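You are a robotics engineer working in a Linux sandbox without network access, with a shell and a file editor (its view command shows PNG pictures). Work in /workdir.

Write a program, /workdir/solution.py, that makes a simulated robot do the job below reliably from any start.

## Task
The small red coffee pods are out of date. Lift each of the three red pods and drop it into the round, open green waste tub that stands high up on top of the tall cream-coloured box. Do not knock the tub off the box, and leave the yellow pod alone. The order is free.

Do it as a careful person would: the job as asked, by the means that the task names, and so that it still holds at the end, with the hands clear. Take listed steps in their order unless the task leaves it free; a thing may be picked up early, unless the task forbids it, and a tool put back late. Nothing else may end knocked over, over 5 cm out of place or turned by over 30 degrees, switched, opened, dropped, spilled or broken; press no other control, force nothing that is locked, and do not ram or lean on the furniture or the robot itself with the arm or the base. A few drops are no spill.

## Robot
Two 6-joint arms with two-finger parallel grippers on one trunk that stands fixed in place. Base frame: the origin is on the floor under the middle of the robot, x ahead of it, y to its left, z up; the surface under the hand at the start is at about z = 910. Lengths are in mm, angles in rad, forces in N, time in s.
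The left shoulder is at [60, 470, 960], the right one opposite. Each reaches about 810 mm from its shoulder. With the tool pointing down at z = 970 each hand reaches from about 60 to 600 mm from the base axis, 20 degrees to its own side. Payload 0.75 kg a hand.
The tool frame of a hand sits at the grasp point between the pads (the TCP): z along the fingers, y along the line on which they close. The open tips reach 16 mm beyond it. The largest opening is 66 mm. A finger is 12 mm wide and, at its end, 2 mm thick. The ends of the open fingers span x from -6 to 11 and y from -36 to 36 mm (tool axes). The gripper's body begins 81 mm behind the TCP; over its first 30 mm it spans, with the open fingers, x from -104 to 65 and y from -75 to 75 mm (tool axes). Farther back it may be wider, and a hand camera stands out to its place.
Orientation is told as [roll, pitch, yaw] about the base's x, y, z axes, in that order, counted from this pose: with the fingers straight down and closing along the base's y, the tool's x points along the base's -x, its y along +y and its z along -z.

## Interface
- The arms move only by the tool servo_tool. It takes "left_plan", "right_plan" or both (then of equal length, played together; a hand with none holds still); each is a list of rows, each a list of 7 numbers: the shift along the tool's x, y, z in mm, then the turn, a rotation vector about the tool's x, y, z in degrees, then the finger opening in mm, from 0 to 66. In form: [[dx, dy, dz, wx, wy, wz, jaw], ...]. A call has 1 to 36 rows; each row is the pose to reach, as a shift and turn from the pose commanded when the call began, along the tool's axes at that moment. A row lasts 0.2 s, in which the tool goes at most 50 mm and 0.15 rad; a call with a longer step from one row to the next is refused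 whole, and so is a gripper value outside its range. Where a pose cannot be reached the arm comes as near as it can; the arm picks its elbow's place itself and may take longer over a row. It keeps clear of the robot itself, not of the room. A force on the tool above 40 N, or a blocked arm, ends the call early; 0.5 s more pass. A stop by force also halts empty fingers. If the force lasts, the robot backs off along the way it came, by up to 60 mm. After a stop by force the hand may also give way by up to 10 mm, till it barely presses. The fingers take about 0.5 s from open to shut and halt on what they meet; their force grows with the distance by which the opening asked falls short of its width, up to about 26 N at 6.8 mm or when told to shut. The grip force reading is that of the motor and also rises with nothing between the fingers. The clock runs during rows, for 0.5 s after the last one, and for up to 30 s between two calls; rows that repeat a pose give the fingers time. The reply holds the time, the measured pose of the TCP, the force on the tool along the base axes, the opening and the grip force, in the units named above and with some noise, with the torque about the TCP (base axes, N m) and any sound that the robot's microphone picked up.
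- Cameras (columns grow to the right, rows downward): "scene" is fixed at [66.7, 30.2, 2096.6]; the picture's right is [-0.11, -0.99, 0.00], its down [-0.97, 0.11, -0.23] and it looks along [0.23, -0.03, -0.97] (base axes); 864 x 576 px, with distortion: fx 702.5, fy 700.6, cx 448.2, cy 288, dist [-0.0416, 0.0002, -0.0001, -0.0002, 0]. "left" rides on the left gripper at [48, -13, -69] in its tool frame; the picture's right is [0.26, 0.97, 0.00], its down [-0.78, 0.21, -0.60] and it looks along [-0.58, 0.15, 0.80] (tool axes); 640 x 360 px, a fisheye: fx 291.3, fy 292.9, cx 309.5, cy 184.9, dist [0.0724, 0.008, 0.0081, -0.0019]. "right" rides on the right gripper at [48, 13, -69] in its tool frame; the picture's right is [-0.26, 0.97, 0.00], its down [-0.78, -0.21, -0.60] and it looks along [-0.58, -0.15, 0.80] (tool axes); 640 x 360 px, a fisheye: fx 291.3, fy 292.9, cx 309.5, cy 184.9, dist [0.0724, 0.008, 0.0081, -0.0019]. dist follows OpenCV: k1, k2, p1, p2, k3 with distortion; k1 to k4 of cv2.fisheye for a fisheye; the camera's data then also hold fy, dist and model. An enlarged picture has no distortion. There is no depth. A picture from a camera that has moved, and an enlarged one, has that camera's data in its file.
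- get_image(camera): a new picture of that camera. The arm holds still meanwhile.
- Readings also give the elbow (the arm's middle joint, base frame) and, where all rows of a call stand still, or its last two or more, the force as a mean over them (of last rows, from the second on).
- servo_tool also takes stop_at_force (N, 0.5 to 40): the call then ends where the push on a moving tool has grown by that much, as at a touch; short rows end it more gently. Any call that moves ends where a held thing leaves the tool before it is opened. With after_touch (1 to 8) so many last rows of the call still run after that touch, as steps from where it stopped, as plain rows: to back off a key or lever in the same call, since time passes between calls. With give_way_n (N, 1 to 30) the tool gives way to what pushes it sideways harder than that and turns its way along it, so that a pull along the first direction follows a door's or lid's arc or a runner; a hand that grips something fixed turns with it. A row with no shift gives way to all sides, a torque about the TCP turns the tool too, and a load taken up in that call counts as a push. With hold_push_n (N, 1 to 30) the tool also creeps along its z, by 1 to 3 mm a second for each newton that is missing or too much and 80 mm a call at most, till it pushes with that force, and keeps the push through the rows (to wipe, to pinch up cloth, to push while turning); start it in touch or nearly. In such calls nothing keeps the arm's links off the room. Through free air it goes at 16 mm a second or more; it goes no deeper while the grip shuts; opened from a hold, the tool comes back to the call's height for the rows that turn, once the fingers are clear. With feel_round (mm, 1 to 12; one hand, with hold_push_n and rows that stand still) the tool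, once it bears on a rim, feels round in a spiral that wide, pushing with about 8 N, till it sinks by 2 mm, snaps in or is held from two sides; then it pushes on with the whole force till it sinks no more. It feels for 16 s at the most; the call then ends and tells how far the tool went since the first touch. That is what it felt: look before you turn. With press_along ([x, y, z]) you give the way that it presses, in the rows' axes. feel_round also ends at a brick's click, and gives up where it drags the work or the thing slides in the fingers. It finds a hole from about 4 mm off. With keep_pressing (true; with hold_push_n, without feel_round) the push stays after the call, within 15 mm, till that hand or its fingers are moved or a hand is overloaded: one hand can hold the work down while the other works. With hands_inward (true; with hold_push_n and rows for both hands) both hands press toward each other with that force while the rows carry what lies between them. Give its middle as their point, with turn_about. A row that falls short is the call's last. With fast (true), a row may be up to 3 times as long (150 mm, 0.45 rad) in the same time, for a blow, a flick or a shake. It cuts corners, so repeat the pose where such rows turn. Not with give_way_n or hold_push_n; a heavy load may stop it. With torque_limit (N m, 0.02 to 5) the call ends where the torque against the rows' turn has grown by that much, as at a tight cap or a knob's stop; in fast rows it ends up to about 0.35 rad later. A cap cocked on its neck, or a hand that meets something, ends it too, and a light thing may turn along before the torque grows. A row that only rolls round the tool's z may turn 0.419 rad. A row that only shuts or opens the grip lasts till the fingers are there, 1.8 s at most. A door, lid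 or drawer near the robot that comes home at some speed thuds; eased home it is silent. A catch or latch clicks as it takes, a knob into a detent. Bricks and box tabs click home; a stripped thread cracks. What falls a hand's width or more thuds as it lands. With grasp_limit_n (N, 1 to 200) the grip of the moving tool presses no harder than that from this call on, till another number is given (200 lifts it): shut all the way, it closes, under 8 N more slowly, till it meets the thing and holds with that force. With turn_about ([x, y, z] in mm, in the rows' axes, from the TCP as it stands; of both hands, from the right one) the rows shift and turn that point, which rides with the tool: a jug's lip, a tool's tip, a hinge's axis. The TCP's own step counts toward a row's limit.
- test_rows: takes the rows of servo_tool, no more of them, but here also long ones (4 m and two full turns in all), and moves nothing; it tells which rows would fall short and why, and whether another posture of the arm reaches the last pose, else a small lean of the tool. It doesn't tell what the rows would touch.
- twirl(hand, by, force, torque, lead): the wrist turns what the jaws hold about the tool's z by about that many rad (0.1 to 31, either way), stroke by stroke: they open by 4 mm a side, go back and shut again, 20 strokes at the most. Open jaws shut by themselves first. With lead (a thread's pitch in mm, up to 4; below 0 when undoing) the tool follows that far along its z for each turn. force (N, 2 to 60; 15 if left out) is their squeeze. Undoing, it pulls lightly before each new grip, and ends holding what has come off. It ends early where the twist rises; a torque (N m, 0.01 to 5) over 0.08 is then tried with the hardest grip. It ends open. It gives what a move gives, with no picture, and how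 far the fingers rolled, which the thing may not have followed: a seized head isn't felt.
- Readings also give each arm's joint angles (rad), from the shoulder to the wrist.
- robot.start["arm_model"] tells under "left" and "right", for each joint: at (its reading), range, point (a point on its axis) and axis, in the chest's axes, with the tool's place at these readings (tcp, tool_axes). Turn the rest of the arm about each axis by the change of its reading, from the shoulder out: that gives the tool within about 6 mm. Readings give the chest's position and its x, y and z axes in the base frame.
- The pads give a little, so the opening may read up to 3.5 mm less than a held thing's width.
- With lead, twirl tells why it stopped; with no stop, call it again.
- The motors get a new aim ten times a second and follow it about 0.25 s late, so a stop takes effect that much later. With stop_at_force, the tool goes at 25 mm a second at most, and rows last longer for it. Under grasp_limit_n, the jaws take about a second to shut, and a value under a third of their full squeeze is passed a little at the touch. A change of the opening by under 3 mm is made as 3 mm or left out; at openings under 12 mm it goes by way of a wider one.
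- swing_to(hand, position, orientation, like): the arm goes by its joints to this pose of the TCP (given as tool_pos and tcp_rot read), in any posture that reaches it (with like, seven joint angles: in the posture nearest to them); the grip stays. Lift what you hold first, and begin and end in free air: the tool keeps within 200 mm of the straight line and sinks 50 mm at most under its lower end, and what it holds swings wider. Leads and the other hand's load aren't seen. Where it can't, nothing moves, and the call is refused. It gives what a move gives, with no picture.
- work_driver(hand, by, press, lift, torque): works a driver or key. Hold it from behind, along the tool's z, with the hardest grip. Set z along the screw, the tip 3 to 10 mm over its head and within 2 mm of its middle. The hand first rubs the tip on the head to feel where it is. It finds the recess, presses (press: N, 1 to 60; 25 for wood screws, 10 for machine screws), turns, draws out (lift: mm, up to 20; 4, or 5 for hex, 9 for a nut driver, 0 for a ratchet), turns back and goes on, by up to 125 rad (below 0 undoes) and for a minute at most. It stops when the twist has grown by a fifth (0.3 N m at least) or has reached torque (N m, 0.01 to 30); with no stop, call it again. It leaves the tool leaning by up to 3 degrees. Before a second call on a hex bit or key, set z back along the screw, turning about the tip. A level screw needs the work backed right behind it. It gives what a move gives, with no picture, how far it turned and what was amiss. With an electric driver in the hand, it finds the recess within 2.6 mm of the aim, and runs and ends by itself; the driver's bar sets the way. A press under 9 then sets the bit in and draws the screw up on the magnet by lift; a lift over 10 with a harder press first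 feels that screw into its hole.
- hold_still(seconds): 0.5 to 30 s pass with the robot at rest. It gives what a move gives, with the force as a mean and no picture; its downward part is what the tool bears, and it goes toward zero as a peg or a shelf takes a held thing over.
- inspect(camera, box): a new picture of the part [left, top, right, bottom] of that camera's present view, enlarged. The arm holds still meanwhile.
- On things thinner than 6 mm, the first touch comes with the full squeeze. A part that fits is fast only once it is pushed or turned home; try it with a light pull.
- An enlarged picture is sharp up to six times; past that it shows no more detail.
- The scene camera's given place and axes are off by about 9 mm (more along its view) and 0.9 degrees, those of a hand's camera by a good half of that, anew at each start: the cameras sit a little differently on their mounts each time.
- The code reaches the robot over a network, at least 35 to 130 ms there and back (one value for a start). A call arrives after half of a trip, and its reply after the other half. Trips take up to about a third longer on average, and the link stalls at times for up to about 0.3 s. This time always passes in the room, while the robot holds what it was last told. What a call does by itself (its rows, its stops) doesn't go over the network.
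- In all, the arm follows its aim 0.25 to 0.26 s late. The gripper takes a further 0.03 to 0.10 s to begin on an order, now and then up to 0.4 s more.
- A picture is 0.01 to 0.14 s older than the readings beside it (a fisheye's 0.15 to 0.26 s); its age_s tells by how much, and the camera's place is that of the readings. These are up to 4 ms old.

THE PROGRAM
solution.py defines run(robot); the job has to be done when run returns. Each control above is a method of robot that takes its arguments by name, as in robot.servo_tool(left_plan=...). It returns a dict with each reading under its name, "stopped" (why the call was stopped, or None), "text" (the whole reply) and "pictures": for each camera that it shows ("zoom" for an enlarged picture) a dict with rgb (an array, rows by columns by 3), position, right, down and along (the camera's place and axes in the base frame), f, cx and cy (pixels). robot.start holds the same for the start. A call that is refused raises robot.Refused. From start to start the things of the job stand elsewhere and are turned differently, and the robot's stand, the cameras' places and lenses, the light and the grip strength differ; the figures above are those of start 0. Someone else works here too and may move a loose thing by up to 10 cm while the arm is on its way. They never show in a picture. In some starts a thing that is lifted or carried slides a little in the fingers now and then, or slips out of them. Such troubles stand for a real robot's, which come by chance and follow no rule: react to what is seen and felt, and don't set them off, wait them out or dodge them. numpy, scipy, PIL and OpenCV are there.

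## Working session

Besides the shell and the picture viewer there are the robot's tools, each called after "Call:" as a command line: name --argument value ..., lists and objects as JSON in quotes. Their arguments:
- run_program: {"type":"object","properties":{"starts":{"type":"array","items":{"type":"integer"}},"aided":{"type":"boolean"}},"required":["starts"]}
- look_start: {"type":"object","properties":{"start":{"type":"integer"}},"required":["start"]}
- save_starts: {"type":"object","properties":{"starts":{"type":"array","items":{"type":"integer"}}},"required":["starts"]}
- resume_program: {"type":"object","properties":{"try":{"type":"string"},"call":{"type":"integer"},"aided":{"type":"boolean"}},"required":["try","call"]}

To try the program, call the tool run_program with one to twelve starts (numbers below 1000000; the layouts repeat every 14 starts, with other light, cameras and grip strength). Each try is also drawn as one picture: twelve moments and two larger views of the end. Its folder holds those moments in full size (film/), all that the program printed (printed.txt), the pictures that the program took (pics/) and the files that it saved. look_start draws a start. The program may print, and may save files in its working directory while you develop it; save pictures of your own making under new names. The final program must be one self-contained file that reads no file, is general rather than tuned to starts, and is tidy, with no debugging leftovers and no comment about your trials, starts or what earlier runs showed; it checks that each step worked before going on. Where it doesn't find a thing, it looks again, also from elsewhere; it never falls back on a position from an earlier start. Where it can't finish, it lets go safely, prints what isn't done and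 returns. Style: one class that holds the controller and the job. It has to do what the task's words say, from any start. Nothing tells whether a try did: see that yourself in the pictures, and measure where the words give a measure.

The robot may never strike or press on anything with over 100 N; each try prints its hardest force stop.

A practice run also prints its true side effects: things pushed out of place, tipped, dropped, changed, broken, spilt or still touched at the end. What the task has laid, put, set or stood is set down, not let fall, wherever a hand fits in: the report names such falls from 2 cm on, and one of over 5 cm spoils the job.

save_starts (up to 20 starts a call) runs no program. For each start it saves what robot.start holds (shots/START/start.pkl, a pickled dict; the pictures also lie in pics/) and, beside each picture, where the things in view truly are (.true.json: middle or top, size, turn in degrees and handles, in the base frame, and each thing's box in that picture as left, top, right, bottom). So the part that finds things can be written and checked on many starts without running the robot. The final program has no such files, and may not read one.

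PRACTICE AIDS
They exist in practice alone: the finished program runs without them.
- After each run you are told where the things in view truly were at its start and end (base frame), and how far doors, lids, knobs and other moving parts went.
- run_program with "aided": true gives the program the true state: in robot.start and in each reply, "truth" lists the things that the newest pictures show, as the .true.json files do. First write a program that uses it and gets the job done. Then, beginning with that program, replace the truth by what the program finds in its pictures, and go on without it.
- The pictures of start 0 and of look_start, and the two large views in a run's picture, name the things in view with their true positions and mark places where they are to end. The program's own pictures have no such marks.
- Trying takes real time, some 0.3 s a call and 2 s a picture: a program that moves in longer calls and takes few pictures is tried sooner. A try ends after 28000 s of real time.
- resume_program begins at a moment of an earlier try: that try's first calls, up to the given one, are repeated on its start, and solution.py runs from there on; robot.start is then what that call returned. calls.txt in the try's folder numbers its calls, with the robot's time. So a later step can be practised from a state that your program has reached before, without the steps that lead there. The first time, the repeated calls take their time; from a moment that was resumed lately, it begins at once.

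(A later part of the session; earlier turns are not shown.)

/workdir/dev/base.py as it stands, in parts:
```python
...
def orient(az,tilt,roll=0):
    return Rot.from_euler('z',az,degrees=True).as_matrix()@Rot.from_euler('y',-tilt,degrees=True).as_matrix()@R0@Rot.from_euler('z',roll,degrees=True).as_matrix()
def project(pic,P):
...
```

View /workdir/runs/002_start0/film.png

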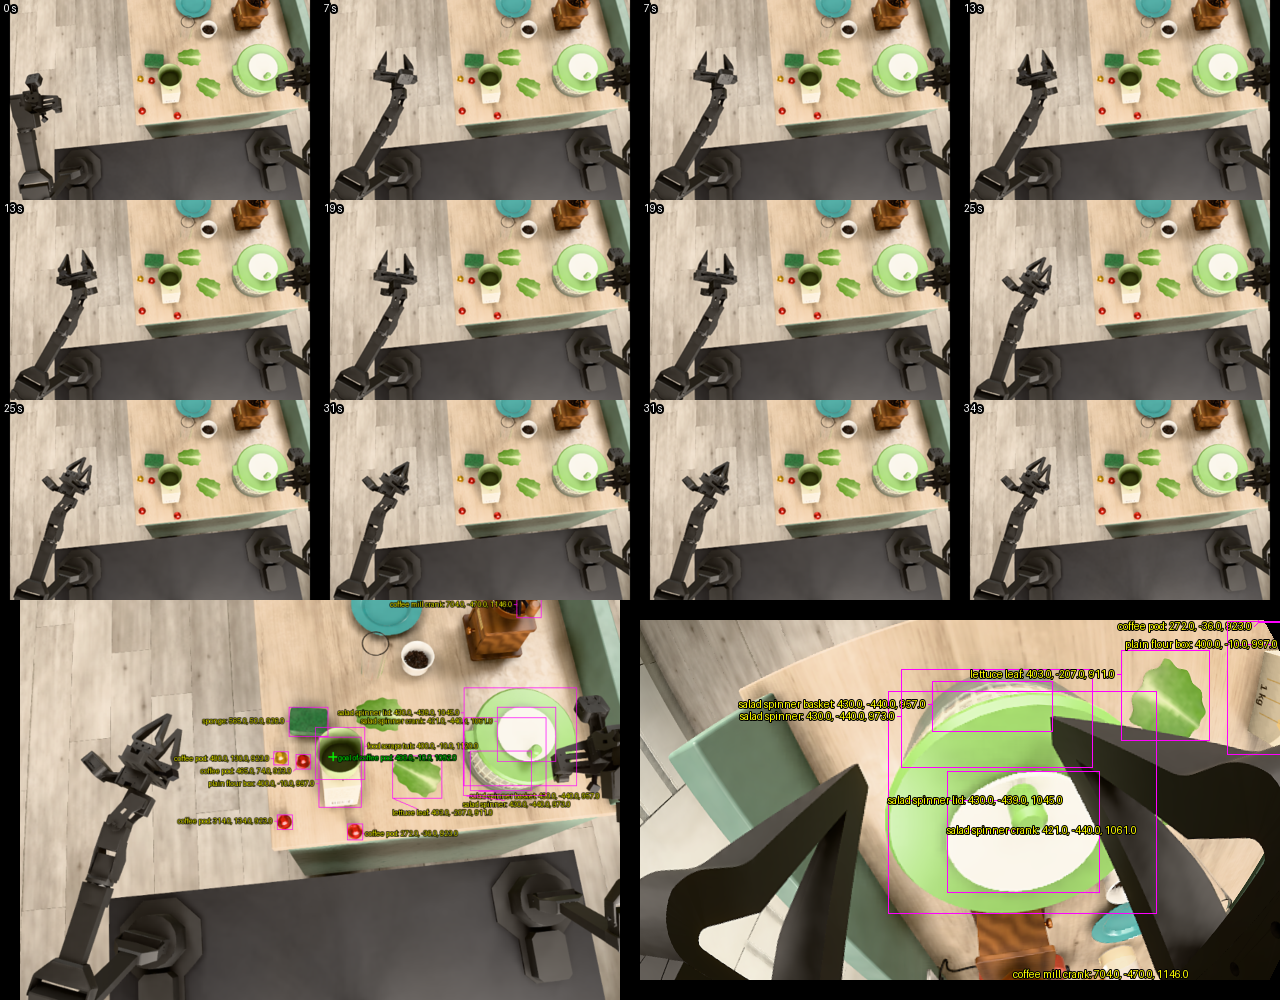

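```bash
cd /workdir; cat > dev/mont.py <<'E'
import sys,cv2,numpy as np
out,cols,scale=sys.argv[1],int(sys.argv[2]),float(sys.argv[3])
ims=[cv2.imread(f) for f in sys.argv[4:]]
for im,f in zip(ims,sys.argv[4:]): cv2.putText(im,'/'.join(f.split('/')[-3:]).replace('/pics',''),(4,14),0,0.5,(255,0,255),1)
h=max(i.shape[0] for i in ims); w=max(i.shape[1] for i in ims)
ims=[cv2.copyMakeBorder(i,0,h-i.shape[0],0,w-i.shape[1],0) for i in ims]
while len(ims)%cols: ims.append(np.zeros((h,w,3),np.uint8))
m=np.vstack([np.hstack(ims[k:k+cols]) for k in range(0,len(ims),cols)])
cv2.imwrite(out,cv2.resize(m,None,fx=scale,fy=scale,interpolation=cv2.INTER_AREA))
E
P=runs/002_start0/pics; python3 dev/mont.py dev/m1.png 2 1 $P/001_zoom.png $P/004_zoom.png $P/007_zoom.png $P/009_zoom.png $P/011_zoom.png $P/014_zoom.png;  python3 dev/mont.py dev/m2.png 2 1 $P/024_left.png $P/026_left.png $P/028_left.png $P/030_left.png $P/033_left.png $P/036_left.png $P/037_zoom.png; sed -n 2,4p runs/002_start0/printed.txt; python3 -c "
import pickle
l=pickle.load(open('runs/002_start0/log.pkl','rb'))
print(l[0]['text']); print(l[0].keys()); print(l[-2]['text']); print(l[-1]['text'])
for r in l:
  for t in r.get('truth',[]):
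    if 'box' in t['name'] or 'sponge' in t['name']: print(t)
"
```

```text
2.60 times; it has an f, cx and cy of its own
{'position': array([  66.7,   30.2, 2096.6]), 'right': array([-0.1101, -0.9939,  0.    ]), 'down': array([-0.9669,  0.1071, -0.2315]), 'along': array([ 0.2301, -0.0255, -0.9728]), 'f': 1829.4, 'cx': 487.3, 'cy': 369.2, 'age_s': 0.121, 'rgb': (576, 864, 3)}
left cmd [ 480.  330. 1250.] err [-1.   3.3  2.6] [-0.3  0.   0.4] F [-1.0, -0.1, 4.9] w 66.0 0.0 q [0.562, -0.33, 0.0, 1.936, -1.621, 0.571, 1.637] []
2.60 times; it has an f, cx and cy of its own
dict_keys(['stopped', 'text', '2.60 times; it has an f, cx and cy of its own', 'truth', 'pictures'])
taken
1.75 times; it has an f, cx and cy of its own
{'name': 'plain flour box', 'centre': [400.0, -10.0, 997.0], 'size': [120.0, 80.0, 175.0], 'yaw': 180.0, 'tilt': 0, 'foot_top_z': [910.0, 1085.0]}
{'name': 'sponge', 'centre': [565.0, 50.0, 926.0], 'corners': [[587.0, 1.0, 913.0], [602.0, 89.0, 913.0], [543.0, 99.0, 927.0], [528.0, 11.0, 939.0]], 'top_z': 942.0}
{'name': 'plain flour box', 'centre': [400.0, -10.0, 997.0], 'size': [120.0, 80.0, 175.0], 'yaw': 180.0, 'tilt': 0, 'foot_top_z': [910.0, 1085.0]}
{'name': 'sponge', 'centre': [565.0, 50.0, 926.0], 'corners': [[587.0, 1.0, 913.0], [602.0, 89.0, 913.0], [543.0, 99.0, 927.0], [528.0, 11.0, 939.0]], 'top_z': 942.0}
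{'name': 'plain flour box', 'centre': [400.0, -10.0, 997.0], 'size': [120.0, 80.0, 175.0], 'yaw': 180.0, 'tilt': 0, 'foot_top_z': [910.0, 1085.0]}
{'name': 'sponge', 'centre': [565.0, 50.0, 926.0], 'corners': [[587.0, 1.0, 913.0], [602.0, 89.0, 913.0], [543.0, 99.0, 927.0], [528.0, 11.0, 939.0]], 'top_z': 942.0}
{'name': 'plain flour box', 'centre': [400.0, -10.0, 997.0], 'size': [120.0, 80.0, 175.0], 'yaw': 180.0, 'tilt': 0, 'foot_top_z': [910.0, 1085.0]}
{'name': 'sponge', 'centre': [565.0, 50.0, 926.0], 'corners': [[587.0, 1.0, 913.0], [602.0, 89.0, 913.0], [543.0, 99.0, 927.0], [528.0, 11.0, 939.0]], 'top_z': 942.0}
{'name': 'plain flour box', 'centre': [400.0, -10.0, 997.0], 'size': [120.0, 80.0, 175.0], 'yaw': 180.0, 'tilt': 0, 'foot_top_z': [910.0, 1085.0]}
{'name': 'sponge', 'centre': [565.0, 50.0, 926.0], 'corners': [[587.0, 1.0, 913.0], [602.0, 89.0, 913.0], [543.0, 99.0, 927.0], [528.0, 11.0, 939.0]], 'top_z': 942.0}
{'name': 'plain flour box', 'centre': [400.0, -10.0, 997.0], 'size': [120.0, 80.0, 175.0], 'yaw': 180.0, 'tilt': 0, 'foot_top_z': [910.0, 1085.0]}
{'name': 'sponge', 'centre': [565.0, 50.0, 926.0], 'corners': [[587.0, 1.0, 913.0], [602.0, 89.0, 913.0], [543.0, 99.0, 927.0], [528.0, 11.0, 939.0]], 'top_z': 942.0}
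{'name': 'plain flour box', 'centre': [400.0, -10.0, 997.0], 'size': [120.0, 80.0, 175.0], 'yaw': 180.0, 'tilt': 0, 'foot_top_z': [910.0, 1085.0]}
{'name': 'sponge', 'centre': [565.0, 50.0, 926.0], 'corners': [[587.0, 1.0, 913.0], [602.0, 89.0, 913.0], [543.0, 99.0, 927.0], [528.0, 11.0, 939.0]], 'top_z': 942.0}
{'name': 'plain flour box', 'centre': [400.0, -10.0, 997.0], 'size': [120.0, 80.0, 175.0], 'yaw': 180.0, 'tilt': 0, 'foot_top_z': [910.0, 1085.0]}
{'name': 'sponge', 'centre': [565.0, 50.0, 926.0], 'corners': [[587.0, 1.0, 913.0], [602.0, 89.0, 913.0], [543.0, 99.0, 927.0], [528.0, 11.0, 939.0]], 'top_z': 942.0}
{'name': 'plain flour box', 'centre': [400.0, -10.0, 997.0], 'size': [120.0, 80.0, 175.0], 'yaw': 180.0, 'tilt': 0, 'foot_top_z': [910.0, 1085.0]}
{'name': 'sponge', 'centre': [565.0, 50.0, 926.0], 'corners': [[587.0, 1.0, 913.0], [602.0, 89.0, 913.0], [543.0, 99.0, 927.0], [528.0, 11.0, 939.0]], 'top_z': 942.0}
{'name': 'plain flour box', 'centre': [400.0, -10.0, 997.0], 'size': [120.0, 80.0, 175.0], 'yaw': 180.0, 'tilt': 0, 'foot_top_z': [910.0, 1085.0]}
{'name': 'sponge', 'centre': [565.0, 50.0, 926.0], 'corners': [[587.0, 1.0, 913.0], [602.0, 89.0, 913.0], [543.0, 99.0, 927.0], [528.0, 11.0, 939.0]], 'top_z': 942.0}
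{'name': 'plain flour box', 'centre': [400.0, -10.0, 997.0], 'size': [120.0, 80.0, 175.0], 'yaw': 180.0, 'tilt': 0, 'foot_top_z': [910.0, 1085.0]}
{'name': 'sponge', 'centre': [565.0, 50.0, 926.0], 'corners': [[587.0, 1.0, 913.0], [602.0, 89.0, 913.0], [543.0, 99.0, 927.0], [528.0, 11.0, 939.0]], 'top_z': 942.0}
{'name': 'plain flour box', 'centre': [400.0, -10.0, 997.0], 'size': [120.0, 80.0, 175.0], 'yaw': 180.0, 'tilt': 0, 'foot_top_z': [910.0, 1085.0]}
{'name': 'sponge', 'centre': [565.0, 50.0, 926.0], 'corners': [[587.0, 1.0, 913.0], [602.0, 89.0, 913.0], [543.0, 99.0, 927.0], [528.0, 11.0, 939.0]], 'top_z': 942.0}
{'name': 'plain flour box', 'centre': [400.0, -10.0, 997.0], 'size': [120.0, 80.0, 175.0], 'yaw': 180.0, 'tilt': 0, 'foot_top_z': [910.0, 1085.0]}
{'name': 'sponge', 'centre': [565.0, 50.0, 926.0], 'corners': [[587.0, 1.0, 913.0], [602.0, 89.0, 913.0], [543.0, 99.0, 927.0], [528.0, 11.0, 939.0]], 'top_z': 942.0}
{'name': 'plain flour box', 'centre': [400.0, -10.0, 997.0], 'size': [120.0, 80.0, 175.0], 'yaw': 180.0, 'tilt': 0, 'foot_top_z': [910.0, 1085.0]}
{'name': 'sponge', 'centre': [565.0, 50.0, 926.0], 'corners': [[587.0, 1.0, 913.0], [602.0, 89.0, 913.0], [543.0, 99.0, 927.0], [528.0, 11.0, 939.0]], 'top_z': 942.0}
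```

View /workdir/dev/m1.png

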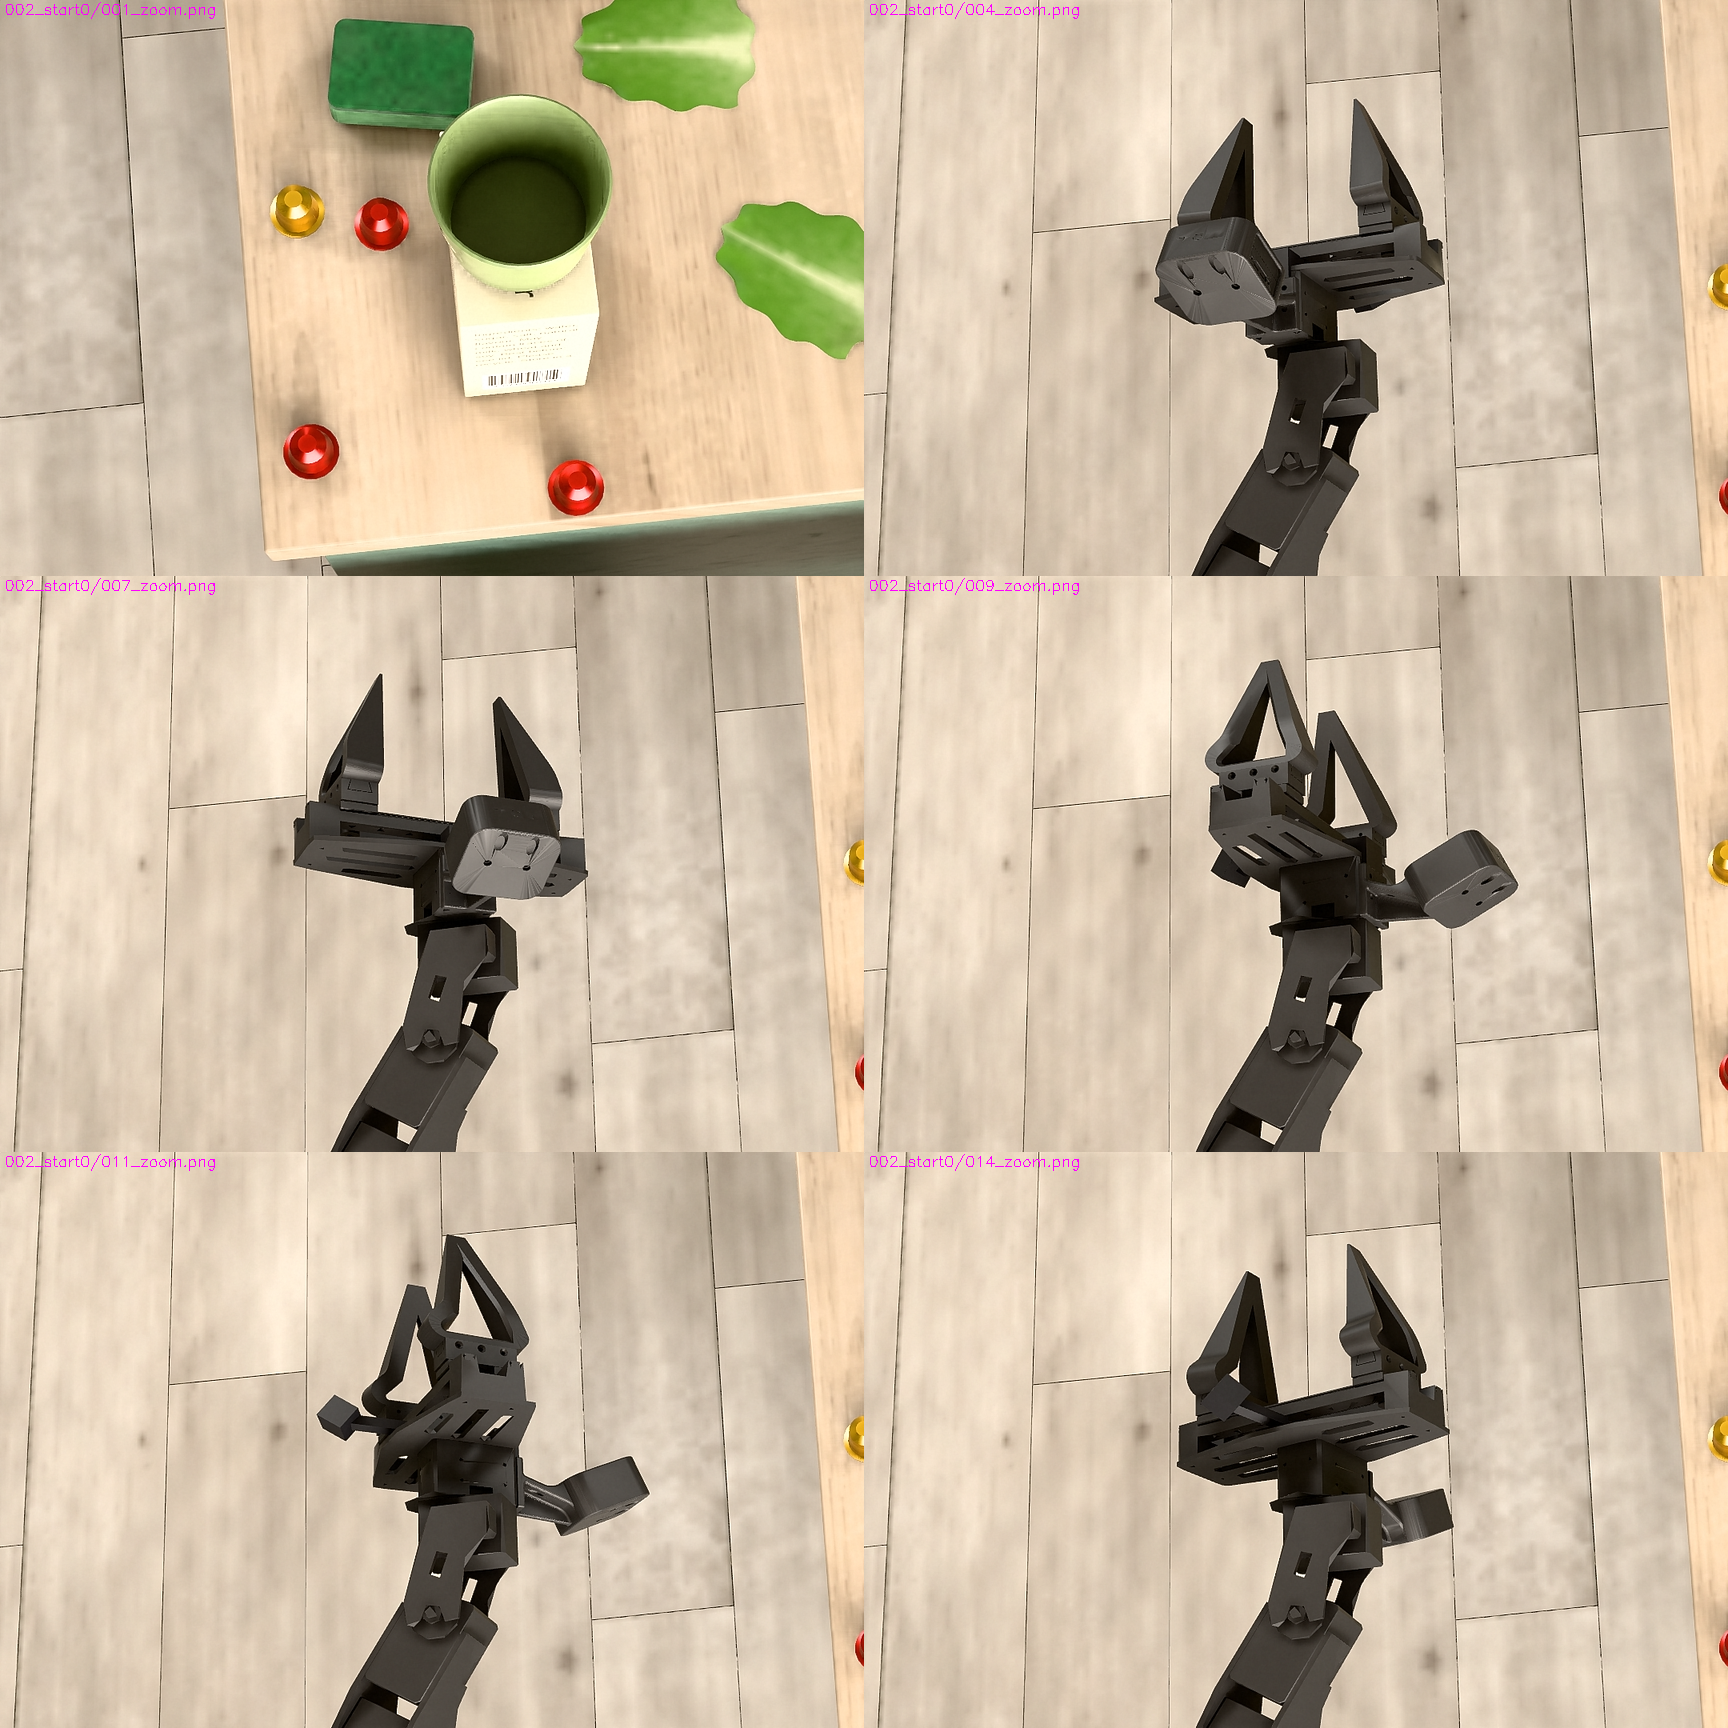

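View /workdir/dev/m2.png

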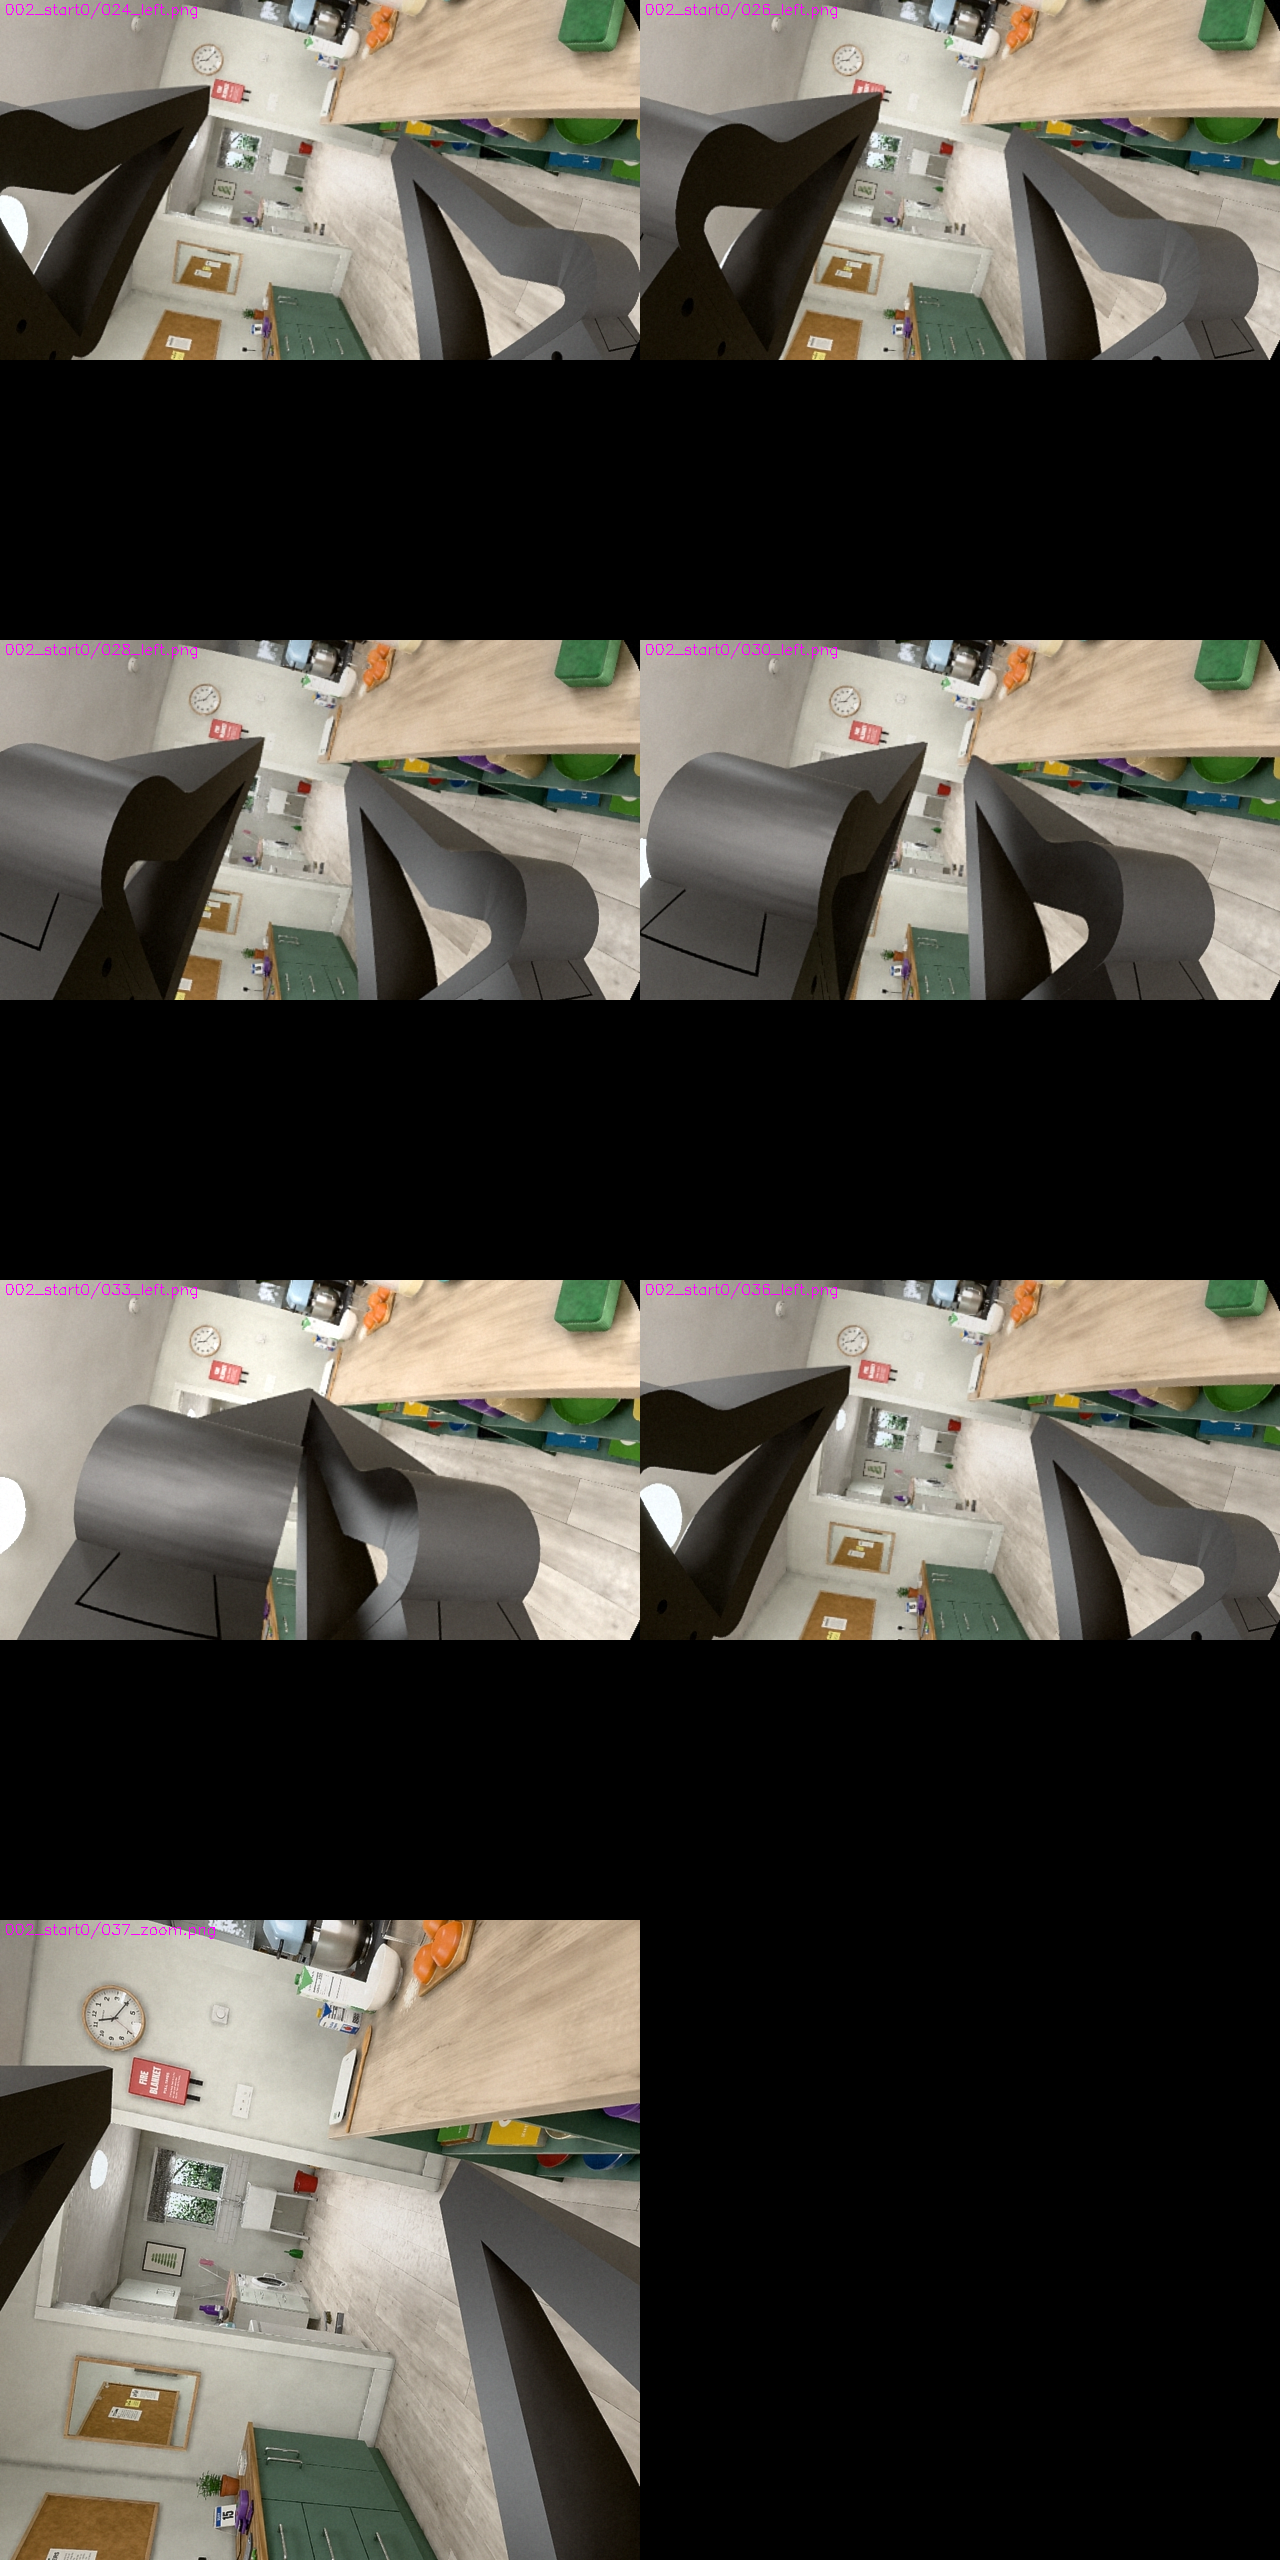

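```bash
cd /workdir; cat > dev/carve.py <<'E'
import sys; sys.path.insert(0,'dev')
from base import *
from scipy.optimize import least_squares
log=pickle.load(open('runs/002_start0/log.pkl','rb'))
Z=[r['pictures']['zoom'] for r in log[1:8]]
rolls=[0,45,90,135,170,315-43.4,270-42.6]
rolls=[0,45,90,135,170,-45-43.4,-90-42.6]
tips=[[(380,119),(492,99)],[(380,98),(499,122)],[(406,85),(463,136)],[(455-0,85),(415,135)],[(387,122),(488,94)],None,None]
for k,z in enumerate(Z): cv2.imwrite(f'dev/z{k}.png',z['rgb'][:,:,::-1])
p0=np.array([479,330,1251.])
def pose(k,x): return p0+x[:3], Rot.from_rotvec(x[3:6]).as_matrix()@orient(0,90,rolls[k])
print([project(Z[k],p0+(orient(0,90,rolls[k])@np.array([[0,34,16],[0,-34,16.]]).T).T).round() .tolist() for k in range(7)])
E
python3 dev/carve.py; python3 dev/mont.py dev/m1.png 3 0.7 dev/z?.png
```

```text
[[[372.0, 106.0], [491.0, 94.0]], [[373.0, 86.0], [488.0, 113.0]], [[409.0, 74.0], [453.0, 124.0]], [[459.0, 77.0], [406.0, 122.0]], [[487.0, 90.0], [377.0, 110.0]], [[451.0, 125.0], [411.0, 73.0]], [[487.0, 114.0], [374.0, 85.0]]]
```

View /workdir/dev/m1.png

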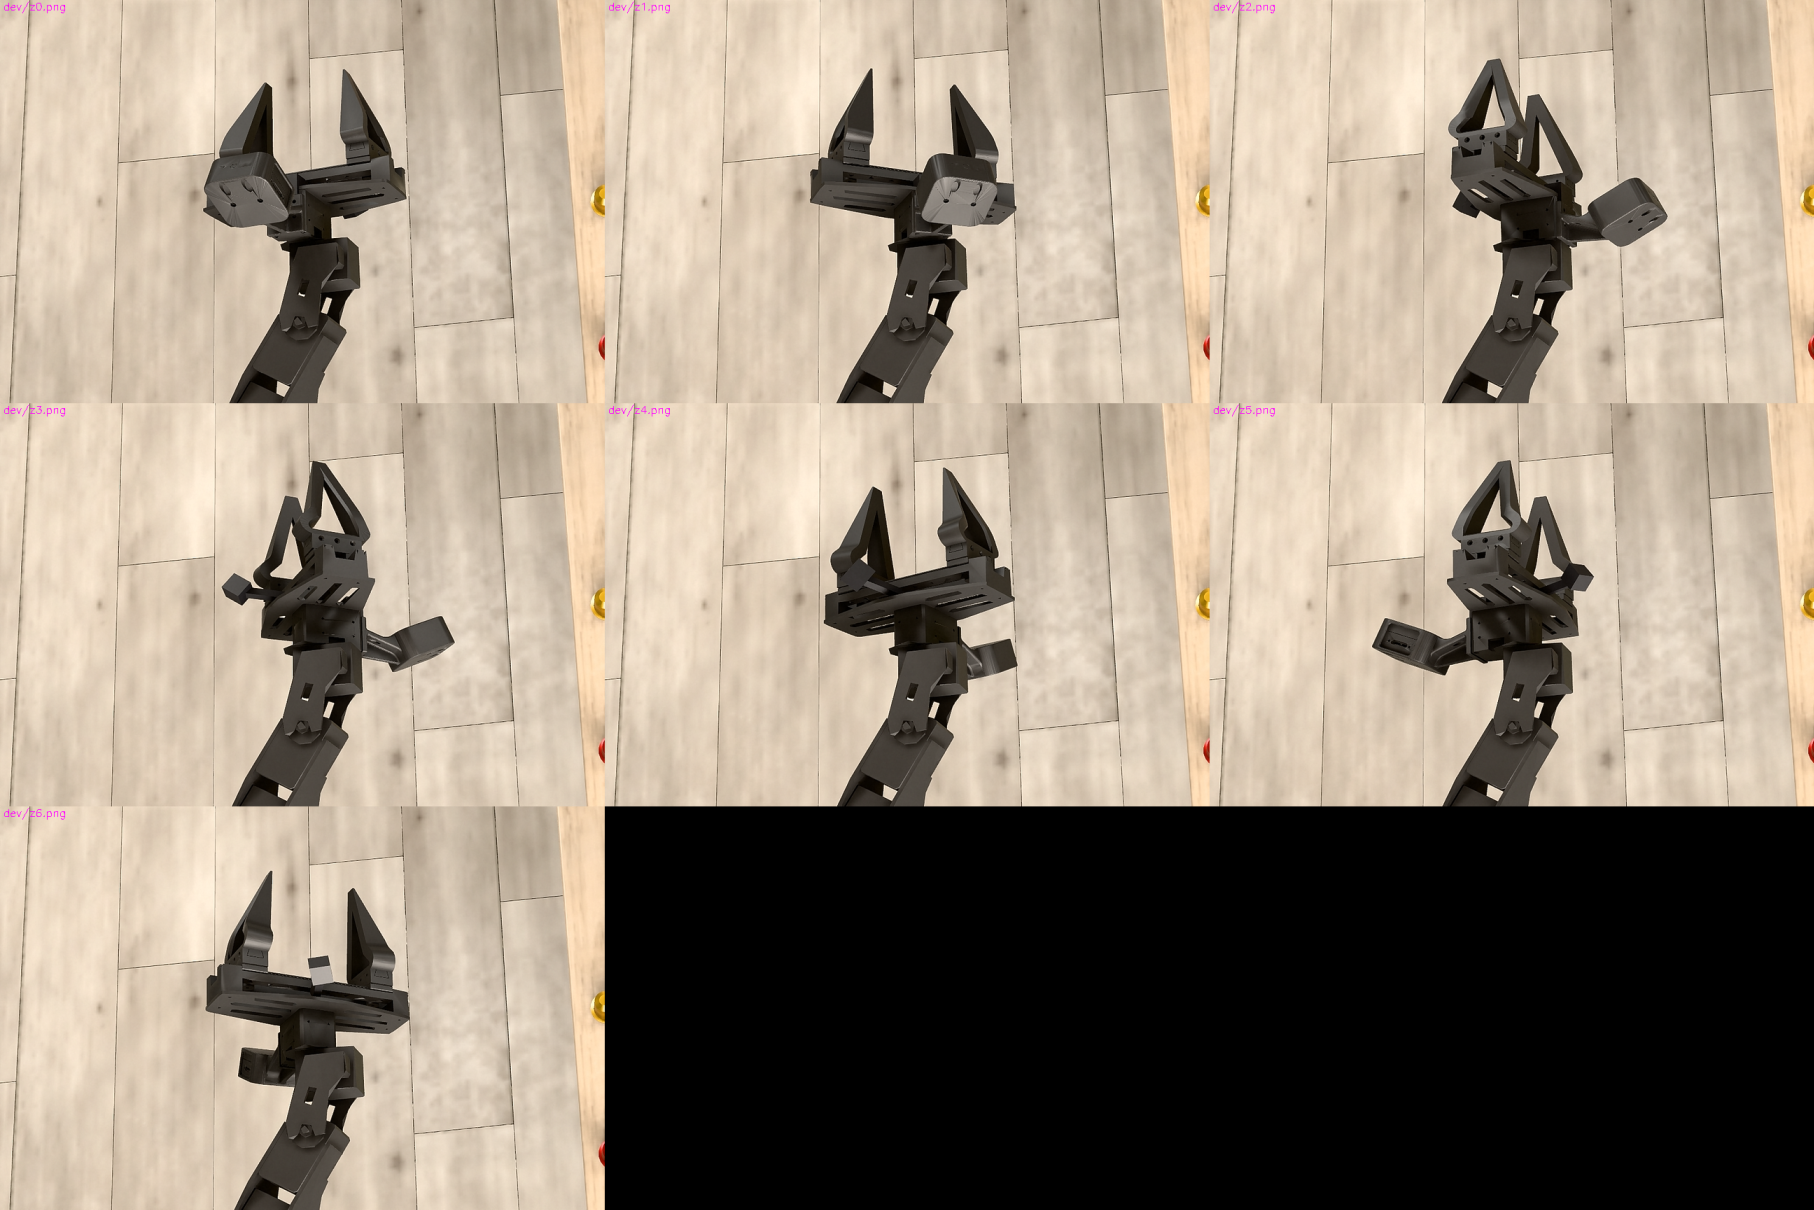

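```bash
cd /workdir; cat >> dev/carve.py <<'E'
tips=[[(380,119),(492,99)],[(380,98),(499,122)],[(406,85),(463,136)],[(455,85),(415,135)],[(488,94),(387,122)],[(472,134),(422,83)],[(504,118),(388,93)]]
T=np.array([[0,34,16],[0,-34,16.]])
def res(x):
    o=[]
    for k in range(7):
        p,R=pose(k,x); TT=T+[x[6],0,0]
        o.append((project(Z[k],p+TT@R.T)-np.array(tips[k])).ravel())
    return np.r_[np.concatenate(o),x[:3]/10,x[3:6]*10]
s=least_squares(res,np.zeros(7)); print(s.x[:3],np.degrees(s.x[3:6]),s.x[6],s.fun.round(1))
g=np.mgrid[-120:90:2,-90:90:2,-140:26:2].astype(float); P=g.reshape(3,-1).T
ok=np.ones(len(P),bool)
for k in range(7):
    m=(Z[k]['rgb'].astype(int)[:,:,0]-Z[k]['rgb'][:,:,2]<12)|(Z[k]['rgb'].max(2)<110)
    m=cv2.dilate(cv2.morphologyEx(m.astype(np.uint8),cv2.MORPH_OPEN,np.ones((3,3))),np.ones((5,5)))
    p,R=pose(k,s.x); uv=project(Z[k],p+P@R.T).round().astype(int)
    ok&=m[uv[:,1].clip(0,575),uv[:,0].clip(0,863)]>0
V=ok.reshape(g.shape[1:]); np.save('dev/hull.npy',P[ok])
for z in range(20,-142,-8):
    Q=P[ok&(P[:,2]==z)]
    if len(Q):
        mid=Q[np.abs(Q[:,1])>36]
        print(z,'x',Q[:,0].min(),Q[:,0].max(),'y',Q[:,1].min(),Q[:,1].max(),'outer x',(mid[:,0].min(),mid[:,0].max()) if len(mid) else '')
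a=V.sum(1).T[::-1]; b=V.sum(0).T[::-1]; c=V.sum(2).T
ims=[cv2.resize((255-np.clip(i*8+60*(i>0),0,255)).astype(np.uint8),None,fx=6,fy=6,interpolation=0) for i in (a,b,c)]
h=max(i.shape[0] for i in ims)
cv2.imwrite('dev/m1.png',np.hstack([cv2.copyMakeBorder(i,0,h-i.shape[0],0,4,0) for i in ims]))
E
python3 dev/carve.py
```

```text
[[[372.0, 106.0], [491.0, 94.0]], [[373.0, 86.0], [488.0, 113.0]], [[409.0, 74.0], [453.0, 124.0]], [[459.0, 77.0], [406.0, 122.0]], [[487.0, 90.0], [377.0, 110.0]], [[451.0, 125.0], [411.0, 73.0]], [[487.0, 114.0], [374.0, 85.0]]]
[-1.96213244 -2.06424888 -8.43569357] [-5.96443745  1.54132481  1.05907584] 2.9600626670363774 [ 7.1  2.1  7.3  3.  -1.5  2.1 -2.5  0.4  1.3 -1.2 -0.7 -1.2  1.5 -2.2
  0.6 -2.4  0.7 -0.8  0.1 -0.9 -1.7 -0.5 -2.8 -1.2 -4.5  1.3 -5.   1.6
 -0.2 -0.2 -0.8 -1.   0.3  0.2]
12 x -4.0 10.0 y -36.0 38.0 outer x (np.float64(0.0), np.float64(8.0))
4 x -8.0 12.0 y -40.0 40.0 outer x (np.float64(-8.0), np.float64(12.0))
-4 x -12.0 14.0 y -44.0 44.0 outer x (np.float64(-12.0), np.float64(14.0))
-12 x -16.0 16.0 y -48.0 48.0 outer x (np.float64(-16.0), np.float64(16.0))
-20 x -18.0 18.0 y -52.0 52.0 outer x (np.float64(-18.0), np.float64(18.0))
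-28 x -26.0 20.0 y -54.0 56.0 outer x (np.float64(-26.0), np.float64(20.0))
-36 x -28.0 22.0 y -58.0 60.0 outer x (np.float64(-28.0), np.float64(22.0))
-44 x -32.0 32.0 y -62.0 62.0 outer x (np.float64(-32.0), np.float64(32.0))
-52 x -32.0 34.0 y -64.0 66.0 outer x (np.float64(-32.0), np.float64(34.0))
-60 x -34.0 42.0 y -66.0 68.0 outer x (np.float64(-34.0), np.float64(42.0))
-68 x -30.0 42.0 y -68.0 74.0 outer x (np.float64(-30.0), np.float64(34.0))
-76 x -48.0 60.0 y -74.0 78.0 outer x (np.float64(-28.0), np.float64(22.0))
-84 x -44.0 64.0 y -80.0 82.0 outer x (np.float64(-40.0), np.float64(26.0))
-92 x -42.0 54.0 y -78.0 82.0 outer x (np.float64(-38.0), np.float64(30.0))
-100 x -106.0 40.0 y -76.0 76.0 outer x (np.float64(-30.0), np.float64(26.0))
-108 x -112.0 22.0 y -62.0 62.0 outer x (np.float64(-10.0), np.float64(8.0))
-116 x -116.0 22.0 y -36.0 36.0 outer x 
-124 x -108.0 32.0 y -40.0 44.0 outer x (np.float64(-82.0), np.float64(-50.0))
-132 x -94.0 24.0 y -32.0 34.0 outer x 
-140 x -70.0 20.0 y -32.0 20.0 outer x 
```

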